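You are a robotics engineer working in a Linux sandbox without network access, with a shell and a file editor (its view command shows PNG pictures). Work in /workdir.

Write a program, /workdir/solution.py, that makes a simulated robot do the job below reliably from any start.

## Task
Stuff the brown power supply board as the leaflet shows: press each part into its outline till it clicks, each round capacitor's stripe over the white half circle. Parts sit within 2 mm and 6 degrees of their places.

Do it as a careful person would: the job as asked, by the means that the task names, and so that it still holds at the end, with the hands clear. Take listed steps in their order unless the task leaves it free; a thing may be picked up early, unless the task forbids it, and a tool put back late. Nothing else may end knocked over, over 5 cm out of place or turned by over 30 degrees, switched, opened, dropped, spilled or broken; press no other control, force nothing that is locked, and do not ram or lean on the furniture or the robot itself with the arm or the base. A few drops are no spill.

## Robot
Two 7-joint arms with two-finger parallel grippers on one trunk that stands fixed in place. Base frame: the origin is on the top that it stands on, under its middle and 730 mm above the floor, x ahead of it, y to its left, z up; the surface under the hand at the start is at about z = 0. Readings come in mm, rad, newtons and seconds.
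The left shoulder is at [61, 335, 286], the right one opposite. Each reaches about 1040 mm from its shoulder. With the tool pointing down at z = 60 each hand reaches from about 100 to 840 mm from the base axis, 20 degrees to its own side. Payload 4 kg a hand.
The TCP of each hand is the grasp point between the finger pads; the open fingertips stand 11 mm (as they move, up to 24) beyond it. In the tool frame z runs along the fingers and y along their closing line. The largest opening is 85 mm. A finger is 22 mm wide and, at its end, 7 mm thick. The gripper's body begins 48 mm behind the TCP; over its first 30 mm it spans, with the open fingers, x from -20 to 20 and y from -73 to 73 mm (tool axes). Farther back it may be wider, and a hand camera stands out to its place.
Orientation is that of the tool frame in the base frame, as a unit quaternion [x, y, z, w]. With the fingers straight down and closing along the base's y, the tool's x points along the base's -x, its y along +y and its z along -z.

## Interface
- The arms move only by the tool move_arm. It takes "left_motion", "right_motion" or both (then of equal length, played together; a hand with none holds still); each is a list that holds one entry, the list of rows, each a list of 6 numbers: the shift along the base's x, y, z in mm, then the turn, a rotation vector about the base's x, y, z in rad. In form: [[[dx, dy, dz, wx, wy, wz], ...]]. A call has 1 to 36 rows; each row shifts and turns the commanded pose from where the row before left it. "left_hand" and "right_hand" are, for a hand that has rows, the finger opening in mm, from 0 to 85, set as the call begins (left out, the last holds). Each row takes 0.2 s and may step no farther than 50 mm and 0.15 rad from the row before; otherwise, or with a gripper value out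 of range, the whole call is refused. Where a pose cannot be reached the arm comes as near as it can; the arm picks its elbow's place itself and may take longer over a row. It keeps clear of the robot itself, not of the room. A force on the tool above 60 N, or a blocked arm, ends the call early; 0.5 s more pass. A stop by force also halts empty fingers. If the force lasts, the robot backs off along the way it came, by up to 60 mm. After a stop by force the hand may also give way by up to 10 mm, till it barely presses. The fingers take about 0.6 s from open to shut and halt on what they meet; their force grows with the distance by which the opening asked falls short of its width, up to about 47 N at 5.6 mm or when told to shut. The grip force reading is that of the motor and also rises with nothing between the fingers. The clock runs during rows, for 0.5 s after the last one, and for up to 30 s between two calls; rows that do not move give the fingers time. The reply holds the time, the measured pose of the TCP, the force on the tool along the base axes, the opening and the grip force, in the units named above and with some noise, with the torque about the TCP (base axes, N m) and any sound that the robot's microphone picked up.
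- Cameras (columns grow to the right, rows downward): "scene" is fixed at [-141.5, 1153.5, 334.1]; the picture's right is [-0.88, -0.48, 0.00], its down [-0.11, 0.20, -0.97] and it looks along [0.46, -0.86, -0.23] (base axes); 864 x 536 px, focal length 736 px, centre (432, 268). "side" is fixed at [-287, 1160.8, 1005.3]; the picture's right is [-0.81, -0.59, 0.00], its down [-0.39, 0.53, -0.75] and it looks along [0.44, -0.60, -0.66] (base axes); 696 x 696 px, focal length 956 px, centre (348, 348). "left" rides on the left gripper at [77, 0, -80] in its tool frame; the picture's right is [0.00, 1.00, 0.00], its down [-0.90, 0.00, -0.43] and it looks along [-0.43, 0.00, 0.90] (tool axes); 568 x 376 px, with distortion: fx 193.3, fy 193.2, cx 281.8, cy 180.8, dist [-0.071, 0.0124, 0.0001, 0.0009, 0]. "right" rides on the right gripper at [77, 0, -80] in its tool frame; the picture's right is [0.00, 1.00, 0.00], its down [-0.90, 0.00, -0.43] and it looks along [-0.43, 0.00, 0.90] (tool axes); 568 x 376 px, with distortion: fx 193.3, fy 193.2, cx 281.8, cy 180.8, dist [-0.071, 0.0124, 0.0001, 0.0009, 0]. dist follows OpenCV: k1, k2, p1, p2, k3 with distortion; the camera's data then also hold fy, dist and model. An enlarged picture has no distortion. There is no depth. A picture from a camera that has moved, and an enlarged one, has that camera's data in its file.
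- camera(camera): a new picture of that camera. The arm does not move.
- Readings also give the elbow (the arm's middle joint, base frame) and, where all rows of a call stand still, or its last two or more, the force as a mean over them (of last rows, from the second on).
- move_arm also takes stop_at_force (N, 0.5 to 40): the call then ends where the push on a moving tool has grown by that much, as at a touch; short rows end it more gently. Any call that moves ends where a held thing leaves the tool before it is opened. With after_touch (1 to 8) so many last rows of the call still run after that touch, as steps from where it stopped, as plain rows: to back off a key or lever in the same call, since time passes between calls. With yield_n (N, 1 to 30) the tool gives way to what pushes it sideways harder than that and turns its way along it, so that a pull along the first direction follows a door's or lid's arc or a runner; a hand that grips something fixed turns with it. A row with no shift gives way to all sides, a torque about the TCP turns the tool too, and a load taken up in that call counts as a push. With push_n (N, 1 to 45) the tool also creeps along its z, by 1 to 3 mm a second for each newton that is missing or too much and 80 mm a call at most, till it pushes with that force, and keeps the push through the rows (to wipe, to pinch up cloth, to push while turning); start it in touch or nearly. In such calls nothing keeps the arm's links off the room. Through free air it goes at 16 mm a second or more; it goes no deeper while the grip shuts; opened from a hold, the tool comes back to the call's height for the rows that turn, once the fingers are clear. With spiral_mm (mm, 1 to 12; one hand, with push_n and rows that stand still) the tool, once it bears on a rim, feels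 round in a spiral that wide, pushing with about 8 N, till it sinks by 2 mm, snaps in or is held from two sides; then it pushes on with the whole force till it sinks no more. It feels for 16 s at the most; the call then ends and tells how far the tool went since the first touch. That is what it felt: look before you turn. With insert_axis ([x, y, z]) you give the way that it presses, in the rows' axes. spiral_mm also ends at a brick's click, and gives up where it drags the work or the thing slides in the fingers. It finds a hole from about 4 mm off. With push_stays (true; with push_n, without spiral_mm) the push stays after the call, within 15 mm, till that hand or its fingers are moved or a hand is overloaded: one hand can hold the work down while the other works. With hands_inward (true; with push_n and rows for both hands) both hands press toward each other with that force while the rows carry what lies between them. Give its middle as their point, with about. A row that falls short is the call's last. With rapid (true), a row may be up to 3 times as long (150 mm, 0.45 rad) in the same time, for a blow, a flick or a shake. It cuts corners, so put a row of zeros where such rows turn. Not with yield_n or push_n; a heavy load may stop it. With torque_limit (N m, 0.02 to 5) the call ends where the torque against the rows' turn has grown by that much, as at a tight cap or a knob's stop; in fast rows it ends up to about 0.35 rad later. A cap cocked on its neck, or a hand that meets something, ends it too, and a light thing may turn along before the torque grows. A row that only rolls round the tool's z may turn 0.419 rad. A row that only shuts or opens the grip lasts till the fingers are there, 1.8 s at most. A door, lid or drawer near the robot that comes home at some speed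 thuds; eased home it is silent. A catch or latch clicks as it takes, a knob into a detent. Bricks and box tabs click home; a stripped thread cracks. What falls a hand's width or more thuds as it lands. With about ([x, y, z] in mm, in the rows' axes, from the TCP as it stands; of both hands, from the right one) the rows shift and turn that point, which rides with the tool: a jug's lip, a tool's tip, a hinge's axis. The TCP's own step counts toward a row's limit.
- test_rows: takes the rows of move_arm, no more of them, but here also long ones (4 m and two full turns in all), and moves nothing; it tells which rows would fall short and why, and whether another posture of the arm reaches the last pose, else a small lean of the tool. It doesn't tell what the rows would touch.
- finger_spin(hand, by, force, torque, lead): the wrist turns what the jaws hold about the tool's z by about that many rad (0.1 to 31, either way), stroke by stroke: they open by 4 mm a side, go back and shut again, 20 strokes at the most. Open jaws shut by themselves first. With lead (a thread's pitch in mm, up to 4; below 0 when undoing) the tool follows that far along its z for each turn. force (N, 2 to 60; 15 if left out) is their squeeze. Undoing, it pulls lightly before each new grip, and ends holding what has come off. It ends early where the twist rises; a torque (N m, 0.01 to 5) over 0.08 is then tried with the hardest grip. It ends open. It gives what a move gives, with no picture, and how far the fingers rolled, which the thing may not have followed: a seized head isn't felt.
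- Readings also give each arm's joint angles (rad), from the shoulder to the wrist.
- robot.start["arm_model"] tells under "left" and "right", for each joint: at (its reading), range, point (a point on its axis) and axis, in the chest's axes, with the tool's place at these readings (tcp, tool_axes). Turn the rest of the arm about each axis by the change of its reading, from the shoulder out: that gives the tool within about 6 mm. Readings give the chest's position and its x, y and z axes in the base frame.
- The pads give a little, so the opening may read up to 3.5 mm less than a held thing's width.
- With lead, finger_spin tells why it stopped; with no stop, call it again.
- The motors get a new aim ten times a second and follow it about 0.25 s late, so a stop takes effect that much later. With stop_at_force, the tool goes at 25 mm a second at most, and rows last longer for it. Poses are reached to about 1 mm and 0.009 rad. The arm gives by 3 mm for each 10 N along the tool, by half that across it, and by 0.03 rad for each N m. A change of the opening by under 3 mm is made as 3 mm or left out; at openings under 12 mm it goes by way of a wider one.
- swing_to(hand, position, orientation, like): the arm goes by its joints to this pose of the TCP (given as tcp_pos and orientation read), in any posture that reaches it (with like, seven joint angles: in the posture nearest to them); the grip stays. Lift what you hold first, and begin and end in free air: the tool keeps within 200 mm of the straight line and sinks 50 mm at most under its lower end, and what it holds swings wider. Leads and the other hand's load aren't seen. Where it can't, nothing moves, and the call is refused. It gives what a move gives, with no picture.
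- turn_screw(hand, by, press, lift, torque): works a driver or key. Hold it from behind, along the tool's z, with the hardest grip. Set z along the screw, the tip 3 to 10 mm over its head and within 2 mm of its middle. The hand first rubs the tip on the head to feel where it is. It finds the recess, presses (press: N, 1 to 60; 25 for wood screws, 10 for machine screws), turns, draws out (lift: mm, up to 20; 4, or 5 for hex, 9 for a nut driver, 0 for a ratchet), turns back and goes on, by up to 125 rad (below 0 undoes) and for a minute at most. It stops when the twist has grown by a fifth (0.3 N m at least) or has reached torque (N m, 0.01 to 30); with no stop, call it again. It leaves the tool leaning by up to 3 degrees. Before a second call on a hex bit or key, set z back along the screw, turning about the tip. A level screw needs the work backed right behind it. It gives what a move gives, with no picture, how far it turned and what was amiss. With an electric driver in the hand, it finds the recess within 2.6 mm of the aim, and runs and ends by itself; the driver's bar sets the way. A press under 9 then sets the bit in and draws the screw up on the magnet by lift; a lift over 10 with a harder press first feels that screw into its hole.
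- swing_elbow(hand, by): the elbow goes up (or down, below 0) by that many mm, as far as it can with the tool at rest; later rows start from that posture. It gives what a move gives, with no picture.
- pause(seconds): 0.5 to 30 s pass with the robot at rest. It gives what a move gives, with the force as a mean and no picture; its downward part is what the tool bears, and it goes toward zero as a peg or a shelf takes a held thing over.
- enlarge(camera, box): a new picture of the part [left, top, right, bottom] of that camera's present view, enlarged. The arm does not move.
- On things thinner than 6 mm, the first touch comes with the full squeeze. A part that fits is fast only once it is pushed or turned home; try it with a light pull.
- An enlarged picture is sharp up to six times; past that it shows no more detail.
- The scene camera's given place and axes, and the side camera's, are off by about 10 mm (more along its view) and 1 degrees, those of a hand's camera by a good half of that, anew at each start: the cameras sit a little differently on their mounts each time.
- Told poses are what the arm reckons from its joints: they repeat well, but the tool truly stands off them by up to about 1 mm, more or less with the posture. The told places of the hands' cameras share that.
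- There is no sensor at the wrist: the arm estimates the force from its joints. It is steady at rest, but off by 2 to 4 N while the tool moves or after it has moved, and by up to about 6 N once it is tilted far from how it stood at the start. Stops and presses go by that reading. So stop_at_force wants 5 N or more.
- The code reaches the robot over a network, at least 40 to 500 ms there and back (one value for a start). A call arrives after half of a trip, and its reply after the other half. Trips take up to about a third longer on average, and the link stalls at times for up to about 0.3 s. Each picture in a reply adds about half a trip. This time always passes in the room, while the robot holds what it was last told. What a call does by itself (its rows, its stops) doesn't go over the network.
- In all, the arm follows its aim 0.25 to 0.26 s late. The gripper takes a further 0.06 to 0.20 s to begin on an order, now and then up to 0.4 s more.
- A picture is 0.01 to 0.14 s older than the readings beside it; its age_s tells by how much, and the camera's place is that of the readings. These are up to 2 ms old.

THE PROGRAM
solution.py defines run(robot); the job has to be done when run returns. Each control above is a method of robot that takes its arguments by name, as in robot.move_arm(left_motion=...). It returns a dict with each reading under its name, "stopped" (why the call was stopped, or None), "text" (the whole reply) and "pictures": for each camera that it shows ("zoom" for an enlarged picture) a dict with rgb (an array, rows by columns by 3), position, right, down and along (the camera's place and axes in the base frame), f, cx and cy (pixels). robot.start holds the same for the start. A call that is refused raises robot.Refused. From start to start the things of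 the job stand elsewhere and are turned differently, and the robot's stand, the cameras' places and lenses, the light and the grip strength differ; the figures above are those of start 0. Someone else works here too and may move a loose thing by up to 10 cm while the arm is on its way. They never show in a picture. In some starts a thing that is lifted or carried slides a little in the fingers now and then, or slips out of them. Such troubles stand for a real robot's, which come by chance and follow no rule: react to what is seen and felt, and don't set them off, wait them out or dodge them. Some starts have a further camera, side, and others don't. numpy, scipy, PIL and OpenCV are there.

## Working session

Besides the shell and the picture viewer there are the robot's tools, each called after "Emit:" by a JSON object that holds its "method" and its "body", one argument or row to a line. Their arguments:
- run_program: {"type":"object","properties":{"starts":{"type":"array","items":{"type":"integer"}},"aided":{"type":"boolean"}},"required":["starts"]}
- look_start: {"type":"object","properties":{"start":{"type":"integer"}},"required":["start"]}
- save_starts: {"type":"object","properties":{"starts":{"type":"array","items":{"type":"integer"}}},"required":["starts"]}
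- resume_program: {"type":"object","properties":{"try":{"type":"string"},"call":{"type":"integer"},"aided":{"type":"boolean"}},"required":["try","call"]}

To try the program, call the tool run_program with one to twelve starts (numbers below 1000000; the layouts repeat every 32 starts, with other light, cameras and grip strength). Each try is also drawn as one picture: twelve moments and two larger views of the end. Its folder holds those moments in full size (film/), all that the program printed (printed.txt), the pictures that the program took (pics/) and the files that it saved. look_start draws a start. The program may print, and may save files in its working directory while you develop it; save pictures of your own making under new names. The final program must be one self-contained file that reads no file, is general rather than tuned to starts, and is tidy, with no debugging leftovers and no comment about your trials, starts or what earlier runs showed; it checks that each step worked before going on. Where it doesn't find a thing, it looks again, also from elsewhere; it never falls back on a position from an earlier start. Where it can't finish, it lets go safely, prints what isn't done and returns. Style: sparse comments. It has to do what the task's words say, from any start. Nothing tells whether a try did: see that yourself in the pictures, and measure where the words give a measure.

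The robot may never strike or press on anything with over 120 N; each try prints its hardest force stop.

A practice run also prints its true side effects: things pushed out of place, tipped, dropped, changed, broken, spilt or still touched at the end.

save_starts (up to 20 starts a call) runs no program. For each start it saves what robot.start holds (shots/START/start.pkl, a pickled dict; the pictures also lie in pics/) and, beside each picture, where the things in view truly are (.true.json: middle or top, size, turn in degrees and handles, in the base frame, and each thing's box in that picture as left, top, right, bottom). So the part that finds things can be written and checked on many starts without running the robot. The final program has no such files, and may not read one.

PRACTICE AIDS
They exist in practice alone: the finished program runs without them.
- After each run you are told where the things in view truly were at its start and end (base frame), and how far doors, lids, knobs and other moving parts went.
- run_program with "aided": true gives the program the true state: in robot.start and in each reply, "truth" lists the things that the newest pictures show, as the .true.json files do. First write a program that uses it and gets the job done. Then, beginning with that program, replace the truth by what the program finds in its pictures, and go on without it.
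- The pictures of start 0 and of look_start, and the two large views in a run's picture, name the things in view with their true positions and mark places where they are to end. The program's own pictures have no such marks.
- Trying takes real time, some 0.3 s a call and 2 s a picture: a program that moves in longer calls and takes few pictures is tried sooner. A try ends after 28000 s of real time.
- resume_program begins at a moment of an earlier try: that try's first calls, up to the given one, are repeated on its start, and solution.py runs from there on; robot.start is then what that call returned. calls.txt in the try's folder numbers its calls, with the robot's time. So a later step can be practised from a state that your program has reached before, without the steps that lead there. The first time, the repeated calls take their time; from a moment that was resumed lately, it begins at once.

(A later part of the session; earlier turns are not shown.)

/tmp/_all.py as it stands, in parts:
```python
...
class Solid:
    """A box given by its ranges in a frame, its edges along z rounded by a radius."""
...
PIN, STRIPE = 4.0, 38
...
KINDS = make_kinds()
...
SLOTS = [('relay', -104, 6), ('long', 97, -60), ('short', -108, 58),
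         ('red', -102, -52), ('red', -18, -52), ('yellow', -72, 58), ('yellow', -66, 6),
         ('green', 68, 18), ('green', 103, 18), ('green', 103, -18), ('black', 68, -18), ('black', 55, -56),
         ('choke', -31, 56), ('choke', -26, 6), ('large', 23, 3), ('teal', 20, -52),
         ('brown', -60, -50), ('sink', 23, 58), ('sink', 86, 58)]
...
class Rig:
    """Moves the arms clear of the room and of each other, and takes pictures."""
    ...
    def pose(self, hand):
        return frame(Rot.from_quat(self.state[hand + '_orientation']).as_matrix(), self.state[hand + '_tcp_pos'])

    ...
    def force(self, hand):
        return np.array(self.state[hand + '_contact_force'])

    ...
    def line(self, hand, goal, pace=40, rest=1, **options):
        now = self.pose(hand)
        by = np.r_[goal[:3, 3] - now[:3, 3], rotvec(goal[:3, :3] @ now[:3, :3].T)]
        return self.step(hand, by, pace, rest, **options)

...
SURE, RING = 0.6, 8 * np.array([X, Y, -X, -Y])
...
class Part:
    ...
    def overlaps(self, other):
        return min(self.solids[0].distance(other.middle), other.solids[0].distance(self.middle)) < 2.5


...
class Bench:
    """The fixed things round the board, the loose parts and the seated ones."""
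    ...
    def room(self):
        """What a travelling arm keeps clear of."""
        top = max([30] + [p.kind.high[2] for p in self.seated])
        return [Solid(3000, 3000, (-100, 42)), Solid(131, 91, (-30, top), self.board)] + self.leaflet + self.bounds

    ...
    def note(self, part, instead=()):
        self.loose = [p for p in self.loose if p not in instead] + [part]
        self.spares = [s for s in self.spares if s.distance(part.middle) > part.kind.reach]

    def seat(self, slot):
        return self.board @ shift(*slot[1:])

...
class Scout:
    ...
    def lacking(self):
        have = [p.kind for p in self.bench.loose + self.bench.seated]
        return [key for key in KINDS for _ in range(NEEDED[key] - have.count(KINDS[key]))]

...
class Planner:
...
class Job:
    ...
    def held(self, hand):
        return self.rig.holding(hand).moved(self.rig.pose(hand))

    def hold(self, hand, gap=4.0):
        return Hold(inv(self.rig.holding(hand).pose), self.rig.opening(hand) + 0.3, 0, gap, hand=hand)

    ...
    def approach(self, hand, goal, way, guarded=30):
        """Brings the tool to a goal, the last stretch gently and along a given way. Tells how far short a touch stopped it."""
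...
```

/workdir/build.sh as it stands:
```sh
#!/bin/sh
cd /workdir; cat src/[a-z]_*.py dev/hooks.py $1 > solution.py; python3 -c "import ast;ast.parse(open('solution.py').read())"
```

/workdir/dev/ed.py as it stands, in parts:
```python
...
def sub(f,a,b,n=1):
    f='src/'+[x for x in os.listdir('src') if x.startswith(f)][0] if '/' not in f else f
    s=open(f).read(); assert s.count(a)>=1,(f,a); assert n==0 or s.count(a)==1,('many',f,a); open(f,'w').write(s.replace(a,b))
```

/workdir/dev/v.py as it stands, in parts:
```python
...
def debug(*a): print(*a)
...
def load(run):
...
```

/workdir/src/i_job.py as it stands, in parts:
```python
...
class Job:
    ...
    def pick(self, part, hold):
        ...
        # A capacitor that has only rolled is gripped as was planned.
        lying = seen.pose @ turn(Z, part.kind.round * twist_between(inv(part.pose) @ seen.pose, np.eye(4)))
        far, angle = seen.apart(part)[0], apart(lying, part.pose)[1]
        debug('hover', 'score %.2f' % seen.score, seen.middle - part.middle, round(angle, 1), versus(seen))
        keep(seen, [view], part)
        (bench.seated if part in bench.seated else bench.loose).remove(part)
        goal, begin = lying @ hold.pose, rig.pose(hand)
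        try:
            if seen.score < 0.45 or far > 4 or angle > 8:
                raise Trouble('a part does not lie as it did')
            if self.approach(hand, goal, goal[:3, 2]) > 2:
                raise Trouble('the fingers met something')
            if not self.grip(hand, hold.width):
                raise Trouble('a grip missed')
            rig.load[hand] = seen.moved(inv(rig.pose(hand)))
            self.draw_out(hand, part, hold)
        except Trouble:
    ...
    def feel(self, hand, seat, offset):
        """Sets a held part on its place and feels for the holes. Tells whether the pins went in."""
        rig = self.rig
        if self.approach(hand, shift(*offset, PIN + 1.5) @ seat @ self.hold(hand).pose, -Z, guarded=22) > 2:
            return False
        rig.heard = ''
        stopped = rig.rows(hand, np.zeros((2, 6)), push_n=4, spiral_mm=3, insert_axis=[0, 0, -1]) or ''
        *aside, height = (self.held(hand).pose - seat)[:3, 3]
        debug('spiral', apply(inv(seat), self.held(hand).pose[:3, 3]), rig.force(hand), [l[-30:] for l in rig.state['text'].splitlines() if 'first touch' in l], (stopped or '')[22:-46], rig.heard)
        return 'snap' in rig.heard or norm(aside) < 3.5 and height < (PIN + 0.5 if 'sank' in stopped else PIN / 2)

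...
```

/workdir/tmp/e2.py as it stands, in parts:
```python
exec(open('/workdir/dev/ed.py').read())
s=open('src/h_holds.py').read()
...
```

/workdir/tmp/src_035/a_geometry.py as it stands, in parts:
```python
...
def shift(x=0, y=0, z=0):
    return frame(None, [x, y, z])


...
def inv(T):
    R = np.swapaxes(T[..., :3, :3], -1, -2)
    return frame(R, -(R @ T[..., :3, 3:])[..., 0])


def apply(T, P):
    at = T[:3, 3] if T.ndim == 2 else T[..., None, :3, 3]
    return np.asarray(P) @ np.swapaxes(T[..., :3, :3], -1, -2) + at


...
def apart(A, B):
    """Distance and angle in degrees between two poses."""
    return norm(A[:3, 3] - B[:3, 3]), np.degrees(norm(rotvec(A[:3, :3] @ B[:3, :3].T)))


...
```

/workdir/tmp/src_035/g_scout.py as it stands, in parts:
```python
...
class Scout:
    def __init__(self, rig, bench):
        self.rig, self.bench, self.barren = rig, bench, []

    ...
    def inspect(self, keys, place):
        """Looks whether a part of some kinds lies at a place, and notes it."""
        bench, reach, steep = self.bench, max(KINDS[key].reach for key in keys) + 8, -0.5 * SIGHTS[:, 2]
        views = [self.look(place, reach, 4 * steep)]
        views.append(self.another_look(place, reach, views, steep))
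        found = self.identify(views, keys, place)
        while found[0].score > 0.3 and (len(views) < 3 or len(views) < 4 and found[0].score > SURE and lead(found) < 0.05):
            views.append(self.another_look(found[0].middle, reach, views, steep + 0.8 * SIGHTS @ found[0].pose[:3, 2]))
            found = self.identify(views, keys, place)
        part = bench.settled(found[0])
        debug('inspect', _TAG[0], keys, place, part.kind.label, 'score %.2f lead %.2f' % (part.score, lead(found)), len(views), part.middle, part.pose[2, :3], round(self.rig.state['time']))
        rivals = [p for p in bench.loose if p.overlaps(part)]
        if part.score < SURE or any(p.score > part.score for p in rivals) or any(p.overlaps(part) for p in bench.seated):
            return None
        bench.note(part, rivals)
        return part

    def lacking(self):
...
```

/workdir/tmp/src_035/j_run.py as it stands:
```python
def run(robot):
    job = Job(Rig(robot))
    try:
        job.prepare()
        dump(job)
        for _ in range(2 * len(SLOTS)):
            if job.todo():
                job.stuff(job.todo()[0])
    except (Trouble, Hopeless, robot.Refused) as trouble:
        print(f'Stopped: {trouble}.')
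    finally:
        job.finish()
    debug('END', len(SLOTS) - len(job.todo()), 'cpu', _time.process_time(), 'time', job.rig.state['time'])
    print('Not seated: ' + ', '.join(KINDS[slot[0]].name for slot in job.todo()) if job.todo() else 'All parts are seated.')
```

```bash
cd /workdir && ls dev tmp | head -150 | tr '\n' ' '; grep -l "def run" dev/* tmp/*.py 2>/dev/null; cat dev/ed.py; sed -n 1,131p src/e_board.py
```

```text
dev: base0.py base1.py base2.py cross.py detect.py drops.py ed.py ev.py final.py final_subs.py holes0.py holes1.py hooks.py kin.py lg.sh map.py mock.py mont.py run_census.py run_job.py run_models.py run_survey.py run_t.py run_tests.py sc.py sf.py showdet.py slips.py sp.py st.py t1.py t2.py t3.py t52.py tune.py u.py v.py weak.py  tmp: a.png b.png brown.png c.png cal0.pkl case0.pkl case11.pkl case12.pkl case2.pkl case4.pkl case5.pkl case6.pkl case7.pkl case8.pkl case9.pkl cases.pkl e1.py e2.py final.py fit0.pkl holes.npy large.png loose0.pkl loose1.pkl loose11.pkl loose12.pkl loose2.pkl loose3.pkl loose4.pkl loose5.pkl m.py m0.png m1.png mk.py o.txt o1.txt o2.txt p.py q1.py q10.py q2.py q3.py q4.py q5.py q6.py q7.py q7.txt q8.py q9.py show.py solution_028.py src_022b src_026 src_028 src_034 src_035 src_bak1 t.py v39.pkl x.py y.py dev/mock.py
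dev/run_census.py
dev/run_job.py
dev/run_models.py
dev/run_survey.py
dev/run_t.py
tmp/final.py
tmp/solution_028.py
import os
os.chdir('/workdir')
def sub(f,a,b,n=1):
    f='src/'+[x for x in os.listdir('src') if x.startswith(f)][0] if '/' not in f else f
    s=open(f).read(); assert s.count(a)>=1,(f,a); assert n==0 or s.count(a)==1,('many',f,a); open(f,'w').write(s.replace(a,b))


# The board, and the cameras' mounts as measured on its holes

BOARD_SIZE, BOARD_TOP = np.array([250, 170]), 30.3


def slant(bearings, tilts):
    """Directions that lean from straight down, in degrees."""
    a, b = np.radians(grid(np.atleast_1d(bearings), np.atleast_1d(tilts))).T
    return np.stack([np.cos(a) * np.sin(b), np.sin(a) * np.sin(b), -np.cos(b)], 1)


def board_outline(view):
    xs, ys = np.arange(50, 700, 2.0), np.arange(-500, 900, 2.0)
    image, seen = view.flat(shift(z=BOARD_TOP), xs, ys)
    r, g, b = np.log(image + 8.0).transpose(2, 0, 1)
    mask = (seen & (r - g > 0.08) & (r - g < 0.65) & (g - b > 0.28)).astype('u1')
    mask = cv2.morphologyEx(mask, cv2.MORPH_CLOSE, np.ones((3, 3)))
    mask = cv2.drawContours(mask, cv2.findContours(mask, cv2.RETR_EXTERNAL, cv2.CHAIN_APPROX_SIMPLE)[0], -1, 1, -1)
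    mask = cv2.morphologyEx(mask, cv2.MORPH_OPEN, cv2.getStructuringElement(cv2.MORPH_ELLIPSE, (29, 29)))
    for contour in cv2.findContours(mask, cv2.RETR_EXTERNAL, cv2.CHAIN_APPROX_SIMPLE)[0]:
        corners = cv2.boxPoints(cv2.minAreaRect(contour))[:, ::-1] * 2 + [xs[0], ys[0]]
        long, short = sorted(np.diff(corners[:3], axis=0), key=norm, reverse=True)
        if np.allclose([norm(long), norm(short)], BOARD_SIZE, rtol=0.13) and 4 * cv2.contourArea(contour) > 0.7 * BOARD_SIZE.prod():
            return aimed(Z, np.r_[short * np.sign(short[0]), 0], np.r_[corners.mean(0), BOARD_TOP])
    return None


def dark_holes(view, board, step=0.25, half=8):
    """Where the picture shows dark dots in light rings, on the board's plane."""
    xs, ys = np.arange(-160, 160, step), np.arange(-120, 120, step)
    image, seen = view.flat(board, xs, ys)
    blue = image[..., 2].astype('f4')
    radius = norm(np.mgrid[-half:half + 1, -half:half + 1], axis=0) * step
    disc = radius < 1.8
    pattern = cv2.GaussianBlur((radius > 1.15).astype('f4'), (0, 0), 1.2)
    pattern, disc = (pattern - pattern[disc].mean()) * disc, (disc / disc.sum()).astype('f4')
    spread = np.sqrt(np.maximum(cv2.filter2D(blue ** 2, -1, disc) - cv2.filter2D(blue, -1, disc) ** 2, 0) + 20)
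    match = cv2.filter2D(blue, -1, pattern / norm(pattern)) / spread * np.sqrt(disc.max())
    match *= cv2.erode(seen.astype('u1'), np.ones((21, 21)), borderValue=0)
    i, j = np.nonzero((match == cv2.dilate(match, np.ones((11, 11)))) & (match > 0.68))
    fine = [vertex(match[i - a, j - b], match[i, j], match[i + a, j + b]) for a, b in ((1, 0), (0, 1))]
    return np.c_[xs[i] + fine[0] * step, ys[j] + fine[1] * step]


def match_holes(view, board):
    """Pairs the board's holes with pixels."""
    dots = dark_holes(view, board)
    best, guesses = (np.zeros((0, 3)), np.zeros((0, 2))), []
    if len(dots) < 8:
        return best
    for scale in np.arange(0.86, 1.15, 0.02):
        scaled = (dots - dots.mean(0)) * scale + dots.mean(0)
        shifts = (HOLES[:, None, :2] - scaled).reshape(-1, 2)
        shifts = shifts[norm(shifts, axis=1) < 45]
        votes = (norm(shifts[:, None] - shifts, axis=2) < 2.2).sum(1)
        guesses += [(votes[i], scaled + shifts[i]) for i in np.argsort(-votes)[:2]]
    for _, moved in sorted(guesses, key=lambda g: -g[0])[:6]:
        for tolerance in (2.4, 2.2, 1.8, 1.2, 0.8):
            gap = norm(moved[:, None] - HOLES[:, :2], axis=2)
            near, close = gap.argmin(1), gap.min(1) < tolerance
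            if close.sum() < 8:
                break
            A = np.c_[dots, np.ones(len(dots))]
            moved = A @ np.linalg.lstsq(A[close], HOLES[near[close], :2], rcond=None)[0]
        if close.sum() >= max(8, len(best[0]) + 1):
            best = HOLES[near[close]], view.pixels(apply(board, np.c_[dots, np.zeros(len(dots))][close]))
    return best


def adjust(stations, board):
    """The mounts of the cameras and the pose of the board that best explain the holes seen."""
    scale = np.r_[np.ones(3), np.full(3, 0.01)]
    start = frame(board[:3, :3], np.r_[board[:2, 3], BOARD_TOP])
    prior = np.r_[[12, 12, 12, 1.5, 1.5, 1.5] * 2, 30, 30, 0.4, 0.1, 0.1, 10, [0.3, 0.3, 0.3, 0.05, 0.05, 0.05] * len(stations)]

    def unpack(v):
        v = v.reshape(-1, 6) * scale
        return {h: nudged(MOUNT, v[i]) for i, h in enumerate(HANDS)}, nudged(start, v[2]), v[3:]

    def errors(v):
        mounts, board, offsets = unpack(v)
        out = [v / prior]
        for station, offset in zip(stations, offsets):
            for view, holes, pixels in station:
                view.pose = nudged(view.tool, offset) @ mounts[view.hand]
                miss = (view.pixels(apply(board, holes)) - pixels).ravel() / 0.35
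                out.append(miss / (1 + miss ** 2 / 4) ** 0.25)
        return np.concatenate(out)

    result = least_squares(errors, np.zeros(len(prior)), max_nfev=12)
    debug('adjust', [sum(len(s[1]) for s in st) for st in stations], 'rms', np.sqrt(np.mean(result.fun[len(prior):] ** 2)) * 0.35, result.x[:18], np.abs(result.x[18:]).reshape(-1, 6).max(0))
    return unpack(result.x)[:2]


def find_board(rig):
    for hand, x, y in [('left', 340, 350), ('left', 340, 520), ('left', 340, 180), ('right', 340, 0), ('right', 340, -200)]:
        rig.fingers(hand, 85, rest=1)
        rig.reach(hand, rig.viewpoints(hand, np.array([x, y, 0]), -Z, 430))
        board = board_outline(rig.picture(hand))
        if board is not None:
            return board
    raise Trouble('the board was not found')


def calibrate(rig, board):
    stations = []
    for hand in HANDS:
        rig.fingers(hand, 85, rest=1)
        patch = apply(board, grid([-115 if hand == 'left' else -30, 110], [-62, 62], [0]))
        poses = rig.viewpoints(hand, patch.mean(0), np.r_[[-Z], slant(range(0, 360, 45), [25, 42])], 260)
        poses = poses[poses[:, 2, 3] > 150]
        used, good = [], 0
        while good < 3:
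            if len(used) > 7:
                raise Trouble(f'the {hand} camera does not make out the holes of the board')
            novelty = [np.minimum(norm(rotvec(poses[:, :3, :3] @ T[:3, :3].T), axis=1), 1.5)
                       + 2 * np.minimum(norm(poses[:, :3, 2] - T[:3, 2], axis=1), 0.6) for T in used]
            used.append(poses[rig.reach(hand, poses, -4 * np.min(novelty, 0) if used else 0)])
            rig.call('pause', seconds=0.5)
            views = rig.close_ups(hand, patch, zoom=4)
            if not stations:
                board = max((board, board @ turn(Z, 180)), key=lambda B: sum(len(match_holes(v, B)[0]) for v in views))
            station = [(v, *match_holes(v, board)) for v in views]
            if sum(len(s[1]) for s in station) >= 14:
                stations.append([s for s in station if len(s[1])])
                good += 1
                if good != 2:
                    rig.mount, board = adjust(stations, board)
    return board
```

```bash
cd /workdir && cp -r src tmp/src_036 && cat > tmp/e3.py <<'E'
exec(open('/workdir/dev/ed.py').read())
sub('i_', '''        """Sets a held part on its place and feels for the holes. Tells whether the pins went in."""
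        rig = self.rig
        if self.approach(hand, shift(*offset, PIN + 1.5) @ seat @ self.hold(hand).pose, -Z, guarded=22) > 2:
            return False
        rig.heard = ''
''', '''        """Sets a held part on its place and, if its pins miss the holes, feels for them. Tells whether they went in."""
        rig, above = self.rig, shift(*offset, PIN + 1.5) @ seat @ self.hold(hand).pose
        if self.approach(hand, above, -Z, guarded=22) > 2:
            return False
        rig.heard = ''
        rig.line(hand, shift(z=-PIN - 1) @ above, pace=1.1, rest=2, stop_at_force=5)
        debug('drop', apply(inv(seat), self.held(hand).pose[:3, 3]), rig.force(hand), bool(rig.state['stopped']), rig.heard)
        if 'snap' in rig.heard or (self.held(hand).pose - seat)[2, 3] < 1.5:
            return True
        rig.line(hand, above)
''')
sub('i_', "if seen.score < 0.45 or far > 4", "if seen.score < min(0.45, 0.7 * part.score) or far > 4")
sub('g_', "self.rig, self.bench, self.barren = rig, bench, []", "self.rig, self.bench, self.barren, self.doubtful = rig, bench, [], []")
sub('g_', '''        if part.score < SURE or any(p.score > part.score for p in rivals) or any(p.overlaps(part) for p in bench.seated):
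            return None
        bench.note(part, rivals)
        return part
''', '''        if not self.believes(part) or any(p.score > part.score for p in rivals) or any(p.overlaps(part) for p in bench.seated):
            return None
        bench.note(part, rivals)
        return part

    def believes(self, part):
        """Whether a fit is good, or fair and of a lacking part and borne out by other pictures."""
        same = [p for p in self.doubtful if p.kind is part.kind and p.apart(part)[0] < 2 and p.pose[:3, 2] @ part.pose[:3, 2] > 0.98]
        if 0.4 < part.score < SURE and any(KINDS[key] is part.kind for key in self.lacking()):
            self.doubtful.append(part)
            return part.score + 0.08 * min(len(same), 2) >= SURE
        return part.score >= SURE
''')
sub('j_', '''    except (Trouble, Hopeless, robot.Refused) as trouble:
''', '''    except Exception as trouble:
        debug('EXC', __import__('traceback').format_exc())
''')
E
python3 tmp/e3.py && ./build.sh && cat dev/run_t.py | head -40; grep -n "class Trouble" -A6 src/a_geometry.py; grep -n "class Hopeless" -A4 src/a_geometry.py
```

```text
def run(robot):
    rig = Rig(robot)
    c = _pickle.load(open('/workdir/runs/017_start0/cal.pkl', 'rb')); rig.mount = c['mount']; _pickle.dump(c, open('cal.pkl', 'wb')); B = c['board']
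    rig.room = [Solid(3000, 3000, (-100, 18)), Solid((230, 410), (175, 445), (0, 34)), Solid((0, 400), (-20, 420), (0, 320), shift(515) @ turn(Y, 31)), Solid((0, 400), (-800, -330), (0, 320), shift(515) @ turn(Y, 31)), Solid((735, 900), 2000, (0, 2000)), Solid((200, 450), (-600, -290), (0, 130))]
    for name, P, bearings, dist in [('fixR', (115, -90, -15), [(45, 62), (80, 66), (5, 60), (20, 0)], 190), ('fixL', (-135, -90, -20), [(-45, 60), (-5, 55), (-80, 65), (0, 0)], 200),
                     ('padR', (310, -132, -25), [(-45, 60), (30, 60), (0, 0), (-85, 65)], 190), ('leaf', (-100, 260, 20), [(-80, 60), (-45, 50)], 300), ('leafR', (300, 260, 20), [(80, 60), (45, 50)], 300),
                     ('step', (100, 215, -8), [(0, 50)], 260), ('step', (230, 215, -8), [(0, 50)], 260), ('step', (100, 270, 180), [(0, 55)], 260), ('step', (230, 270, 180), [(0, 55)], 260)]:
        P = apply(B, np.array(P, float))
        for k, (a, t) in enumerate(bearings):
            for h in ('left', 'right'):
                try:
                    rig.reach(h, rig.viewpoints(h, P, slant(a, t), dist))
                except Trouble as e:
                    debug(name, k, h, e); continue
                _TAG[0] = '%s %d' % (name, k)
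                rig.call('pause', seconds=0.5)
                rig.close_ups(h, P[None], zoom=3 if 'leaf' in name else 6)
                break
19:class Trouble(Exception):
20-    """A step did not work."""
21-
22-
23-class Hopeless(Exception):
24-    """The job cannot go on."""
25-
23:class Hopeless(Exception):
24-    """The job cannot go on."""
25-
26-
27-def rot(v):
```

```bash
cd /workdir && cat > dev/run_resume.py <<'E'


def _prepare(self):
    c = _pickle.load(open('/workdir/runs/036_start52/cal.pkl', 'rb')); rig = self.rig
    rig.mount, rig.white = c['mount'], c['white']
    b = self.bench = Bench(c['board'])
    for k, L in c['fixed'].items(): setattr(b, k, [Solid(*h, p, r) for h, p, r in L])
    b.seated = [Part(KINDS[s[0]], b.seat(s)) for s in SLOTS[:14]]
    b.loose = [Part(KINDS[k], T, s) for k, T, s in c['loose'] if k in ('teal', 'brown', 'sink')]
    rig.room = b.room(); rig.focus = np.array([327, 282, 130.])
    self.scout, self.planner = Scout(rig, b), Planner(rig, b)
    self.lacking = len(self.scout.lacking()) - 1


Job.prepare = _prepare
_init = Rig.__init__


def _rig(self, robot):
    s = _pickle.load(open('/workdir/shots/52/start.pkl', 'rb'))
    robot.start = {**s, **robot.start, 'pictures': s['pictures']}
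    _init(self, robot)


Rig.__init__ = _rig
E
./build.sh dev/run_resume.py
```

```text
(no output)
```

Emit:
{"method": "save_starts", "body": {
  "starts": [52]
}}

```text
shots/52: start.pkl, pics/000_scene.true.json, pics/000_right.true.json, pics/000_left.true.json, pics/000_side.true.json
```

Emit:
{"method": "resume_program", "body": {
  "try": "036_start52",
  "call": 1184
}}

```text
start 52: the program ran to its end; ended at 3271 s after 362 calls; force stops 0; side effects: none; picture: runs/038_start52/film.png
truly, at the start (base frame, mm): short white header middle [388.0, 162.0, 5.0], turned -22.0 degrees; long cream header middle [221.0, 576.0, 19.0], turned 73.0 degrees; blue relay middle [503.0, 530.0, 10.0], turned 164.0 degrees; yellow block capacitor middle [545.0, -126.0, 6.0], turned -25.0 degrees; yellow block capacitor middle [361.0, 704.0, 6.0], turned 171.0 degrees; red dipped capacitor middle [407.0, 669.0, 6.0], turned -125.0 degrees; red dipped capacitor middle [427.0, 444.0, 6.0], turned 8.0 degrees; black round capacitor middle [352.0, 100.0, 6.0], turned 56.0 degrees; black round capacitor middle [290.0, 143.0, 6.0], turned -1.0 degrees; green round capacitor middle [424.0, 289.0, 8.0], turned -24.0 degrees; green round capacitor middle [150.0, 445.0, 8.0], turned 33.0 degrees; green round capacitor middle [213.0, 51.0, 8.0], turned 119.0 degrees; copper line choke middle [203.0, 265.0, 9.0], turned 93.0 degrees; copper line choke middle [472.0, 369.0, 9.0], turned 173.0 degrees; small teal transformer middle [472.0, 224.0, 10.0], turned -135.0 degrees; large yellow transformer middle [598.0, -107.0, 17.0], turned -71.0 degrees
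truly, at the end (base frame, mm): short white header middle [379.0, 418.0, 34.0], turned 90.0 degrees; long cream header middle [261.0, 213.0, 34.0], turned -90.0 degrees; blue relay middle [327.0, 414.0, 36.0], turned -90.0 degrees; yellow block capacitor middle [379.0, 382.0, 38.0], turned -90.0 degrees; yellow block capacitor middle [327.0, 376.0, 38.0], turned -90.0 degrees; red dipped capacitor middle [269.0, 412.0, 37.0], turned -90.0 degrees; red dipped capacitor middle [269.0, 328.0, 37.0], turned 90.0 degrees; black round capacitor middle [265.0, 255.0, 38.0], turned -91.0 degrees; black round capacitor middle [303.0, 242.0, 39.0], turned -86.0 degrees; green round capacitor middle [303.0, 207.0, 41.0], turned -91.0 degrees; green round capacitor middle [339.0, 207.0, 41.0], turned -90.0 degrees; green round capacitor middle [339.0, 242.0, 41.0], turned -90.0 degrees; copper line choke middle [377.0, 341.0, 40.0], turned -90.0 degrees; copper line choke middle [327.0, 336.0, 40.0], turned -90.0 degrees; small teal transformer middle [269.0, 290.0, 38.0], turned -89.0 degrees; large yellow transformer middle [324.0, 287.0, 43.0], turned -90.0 degrees
All parts are seated.
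```

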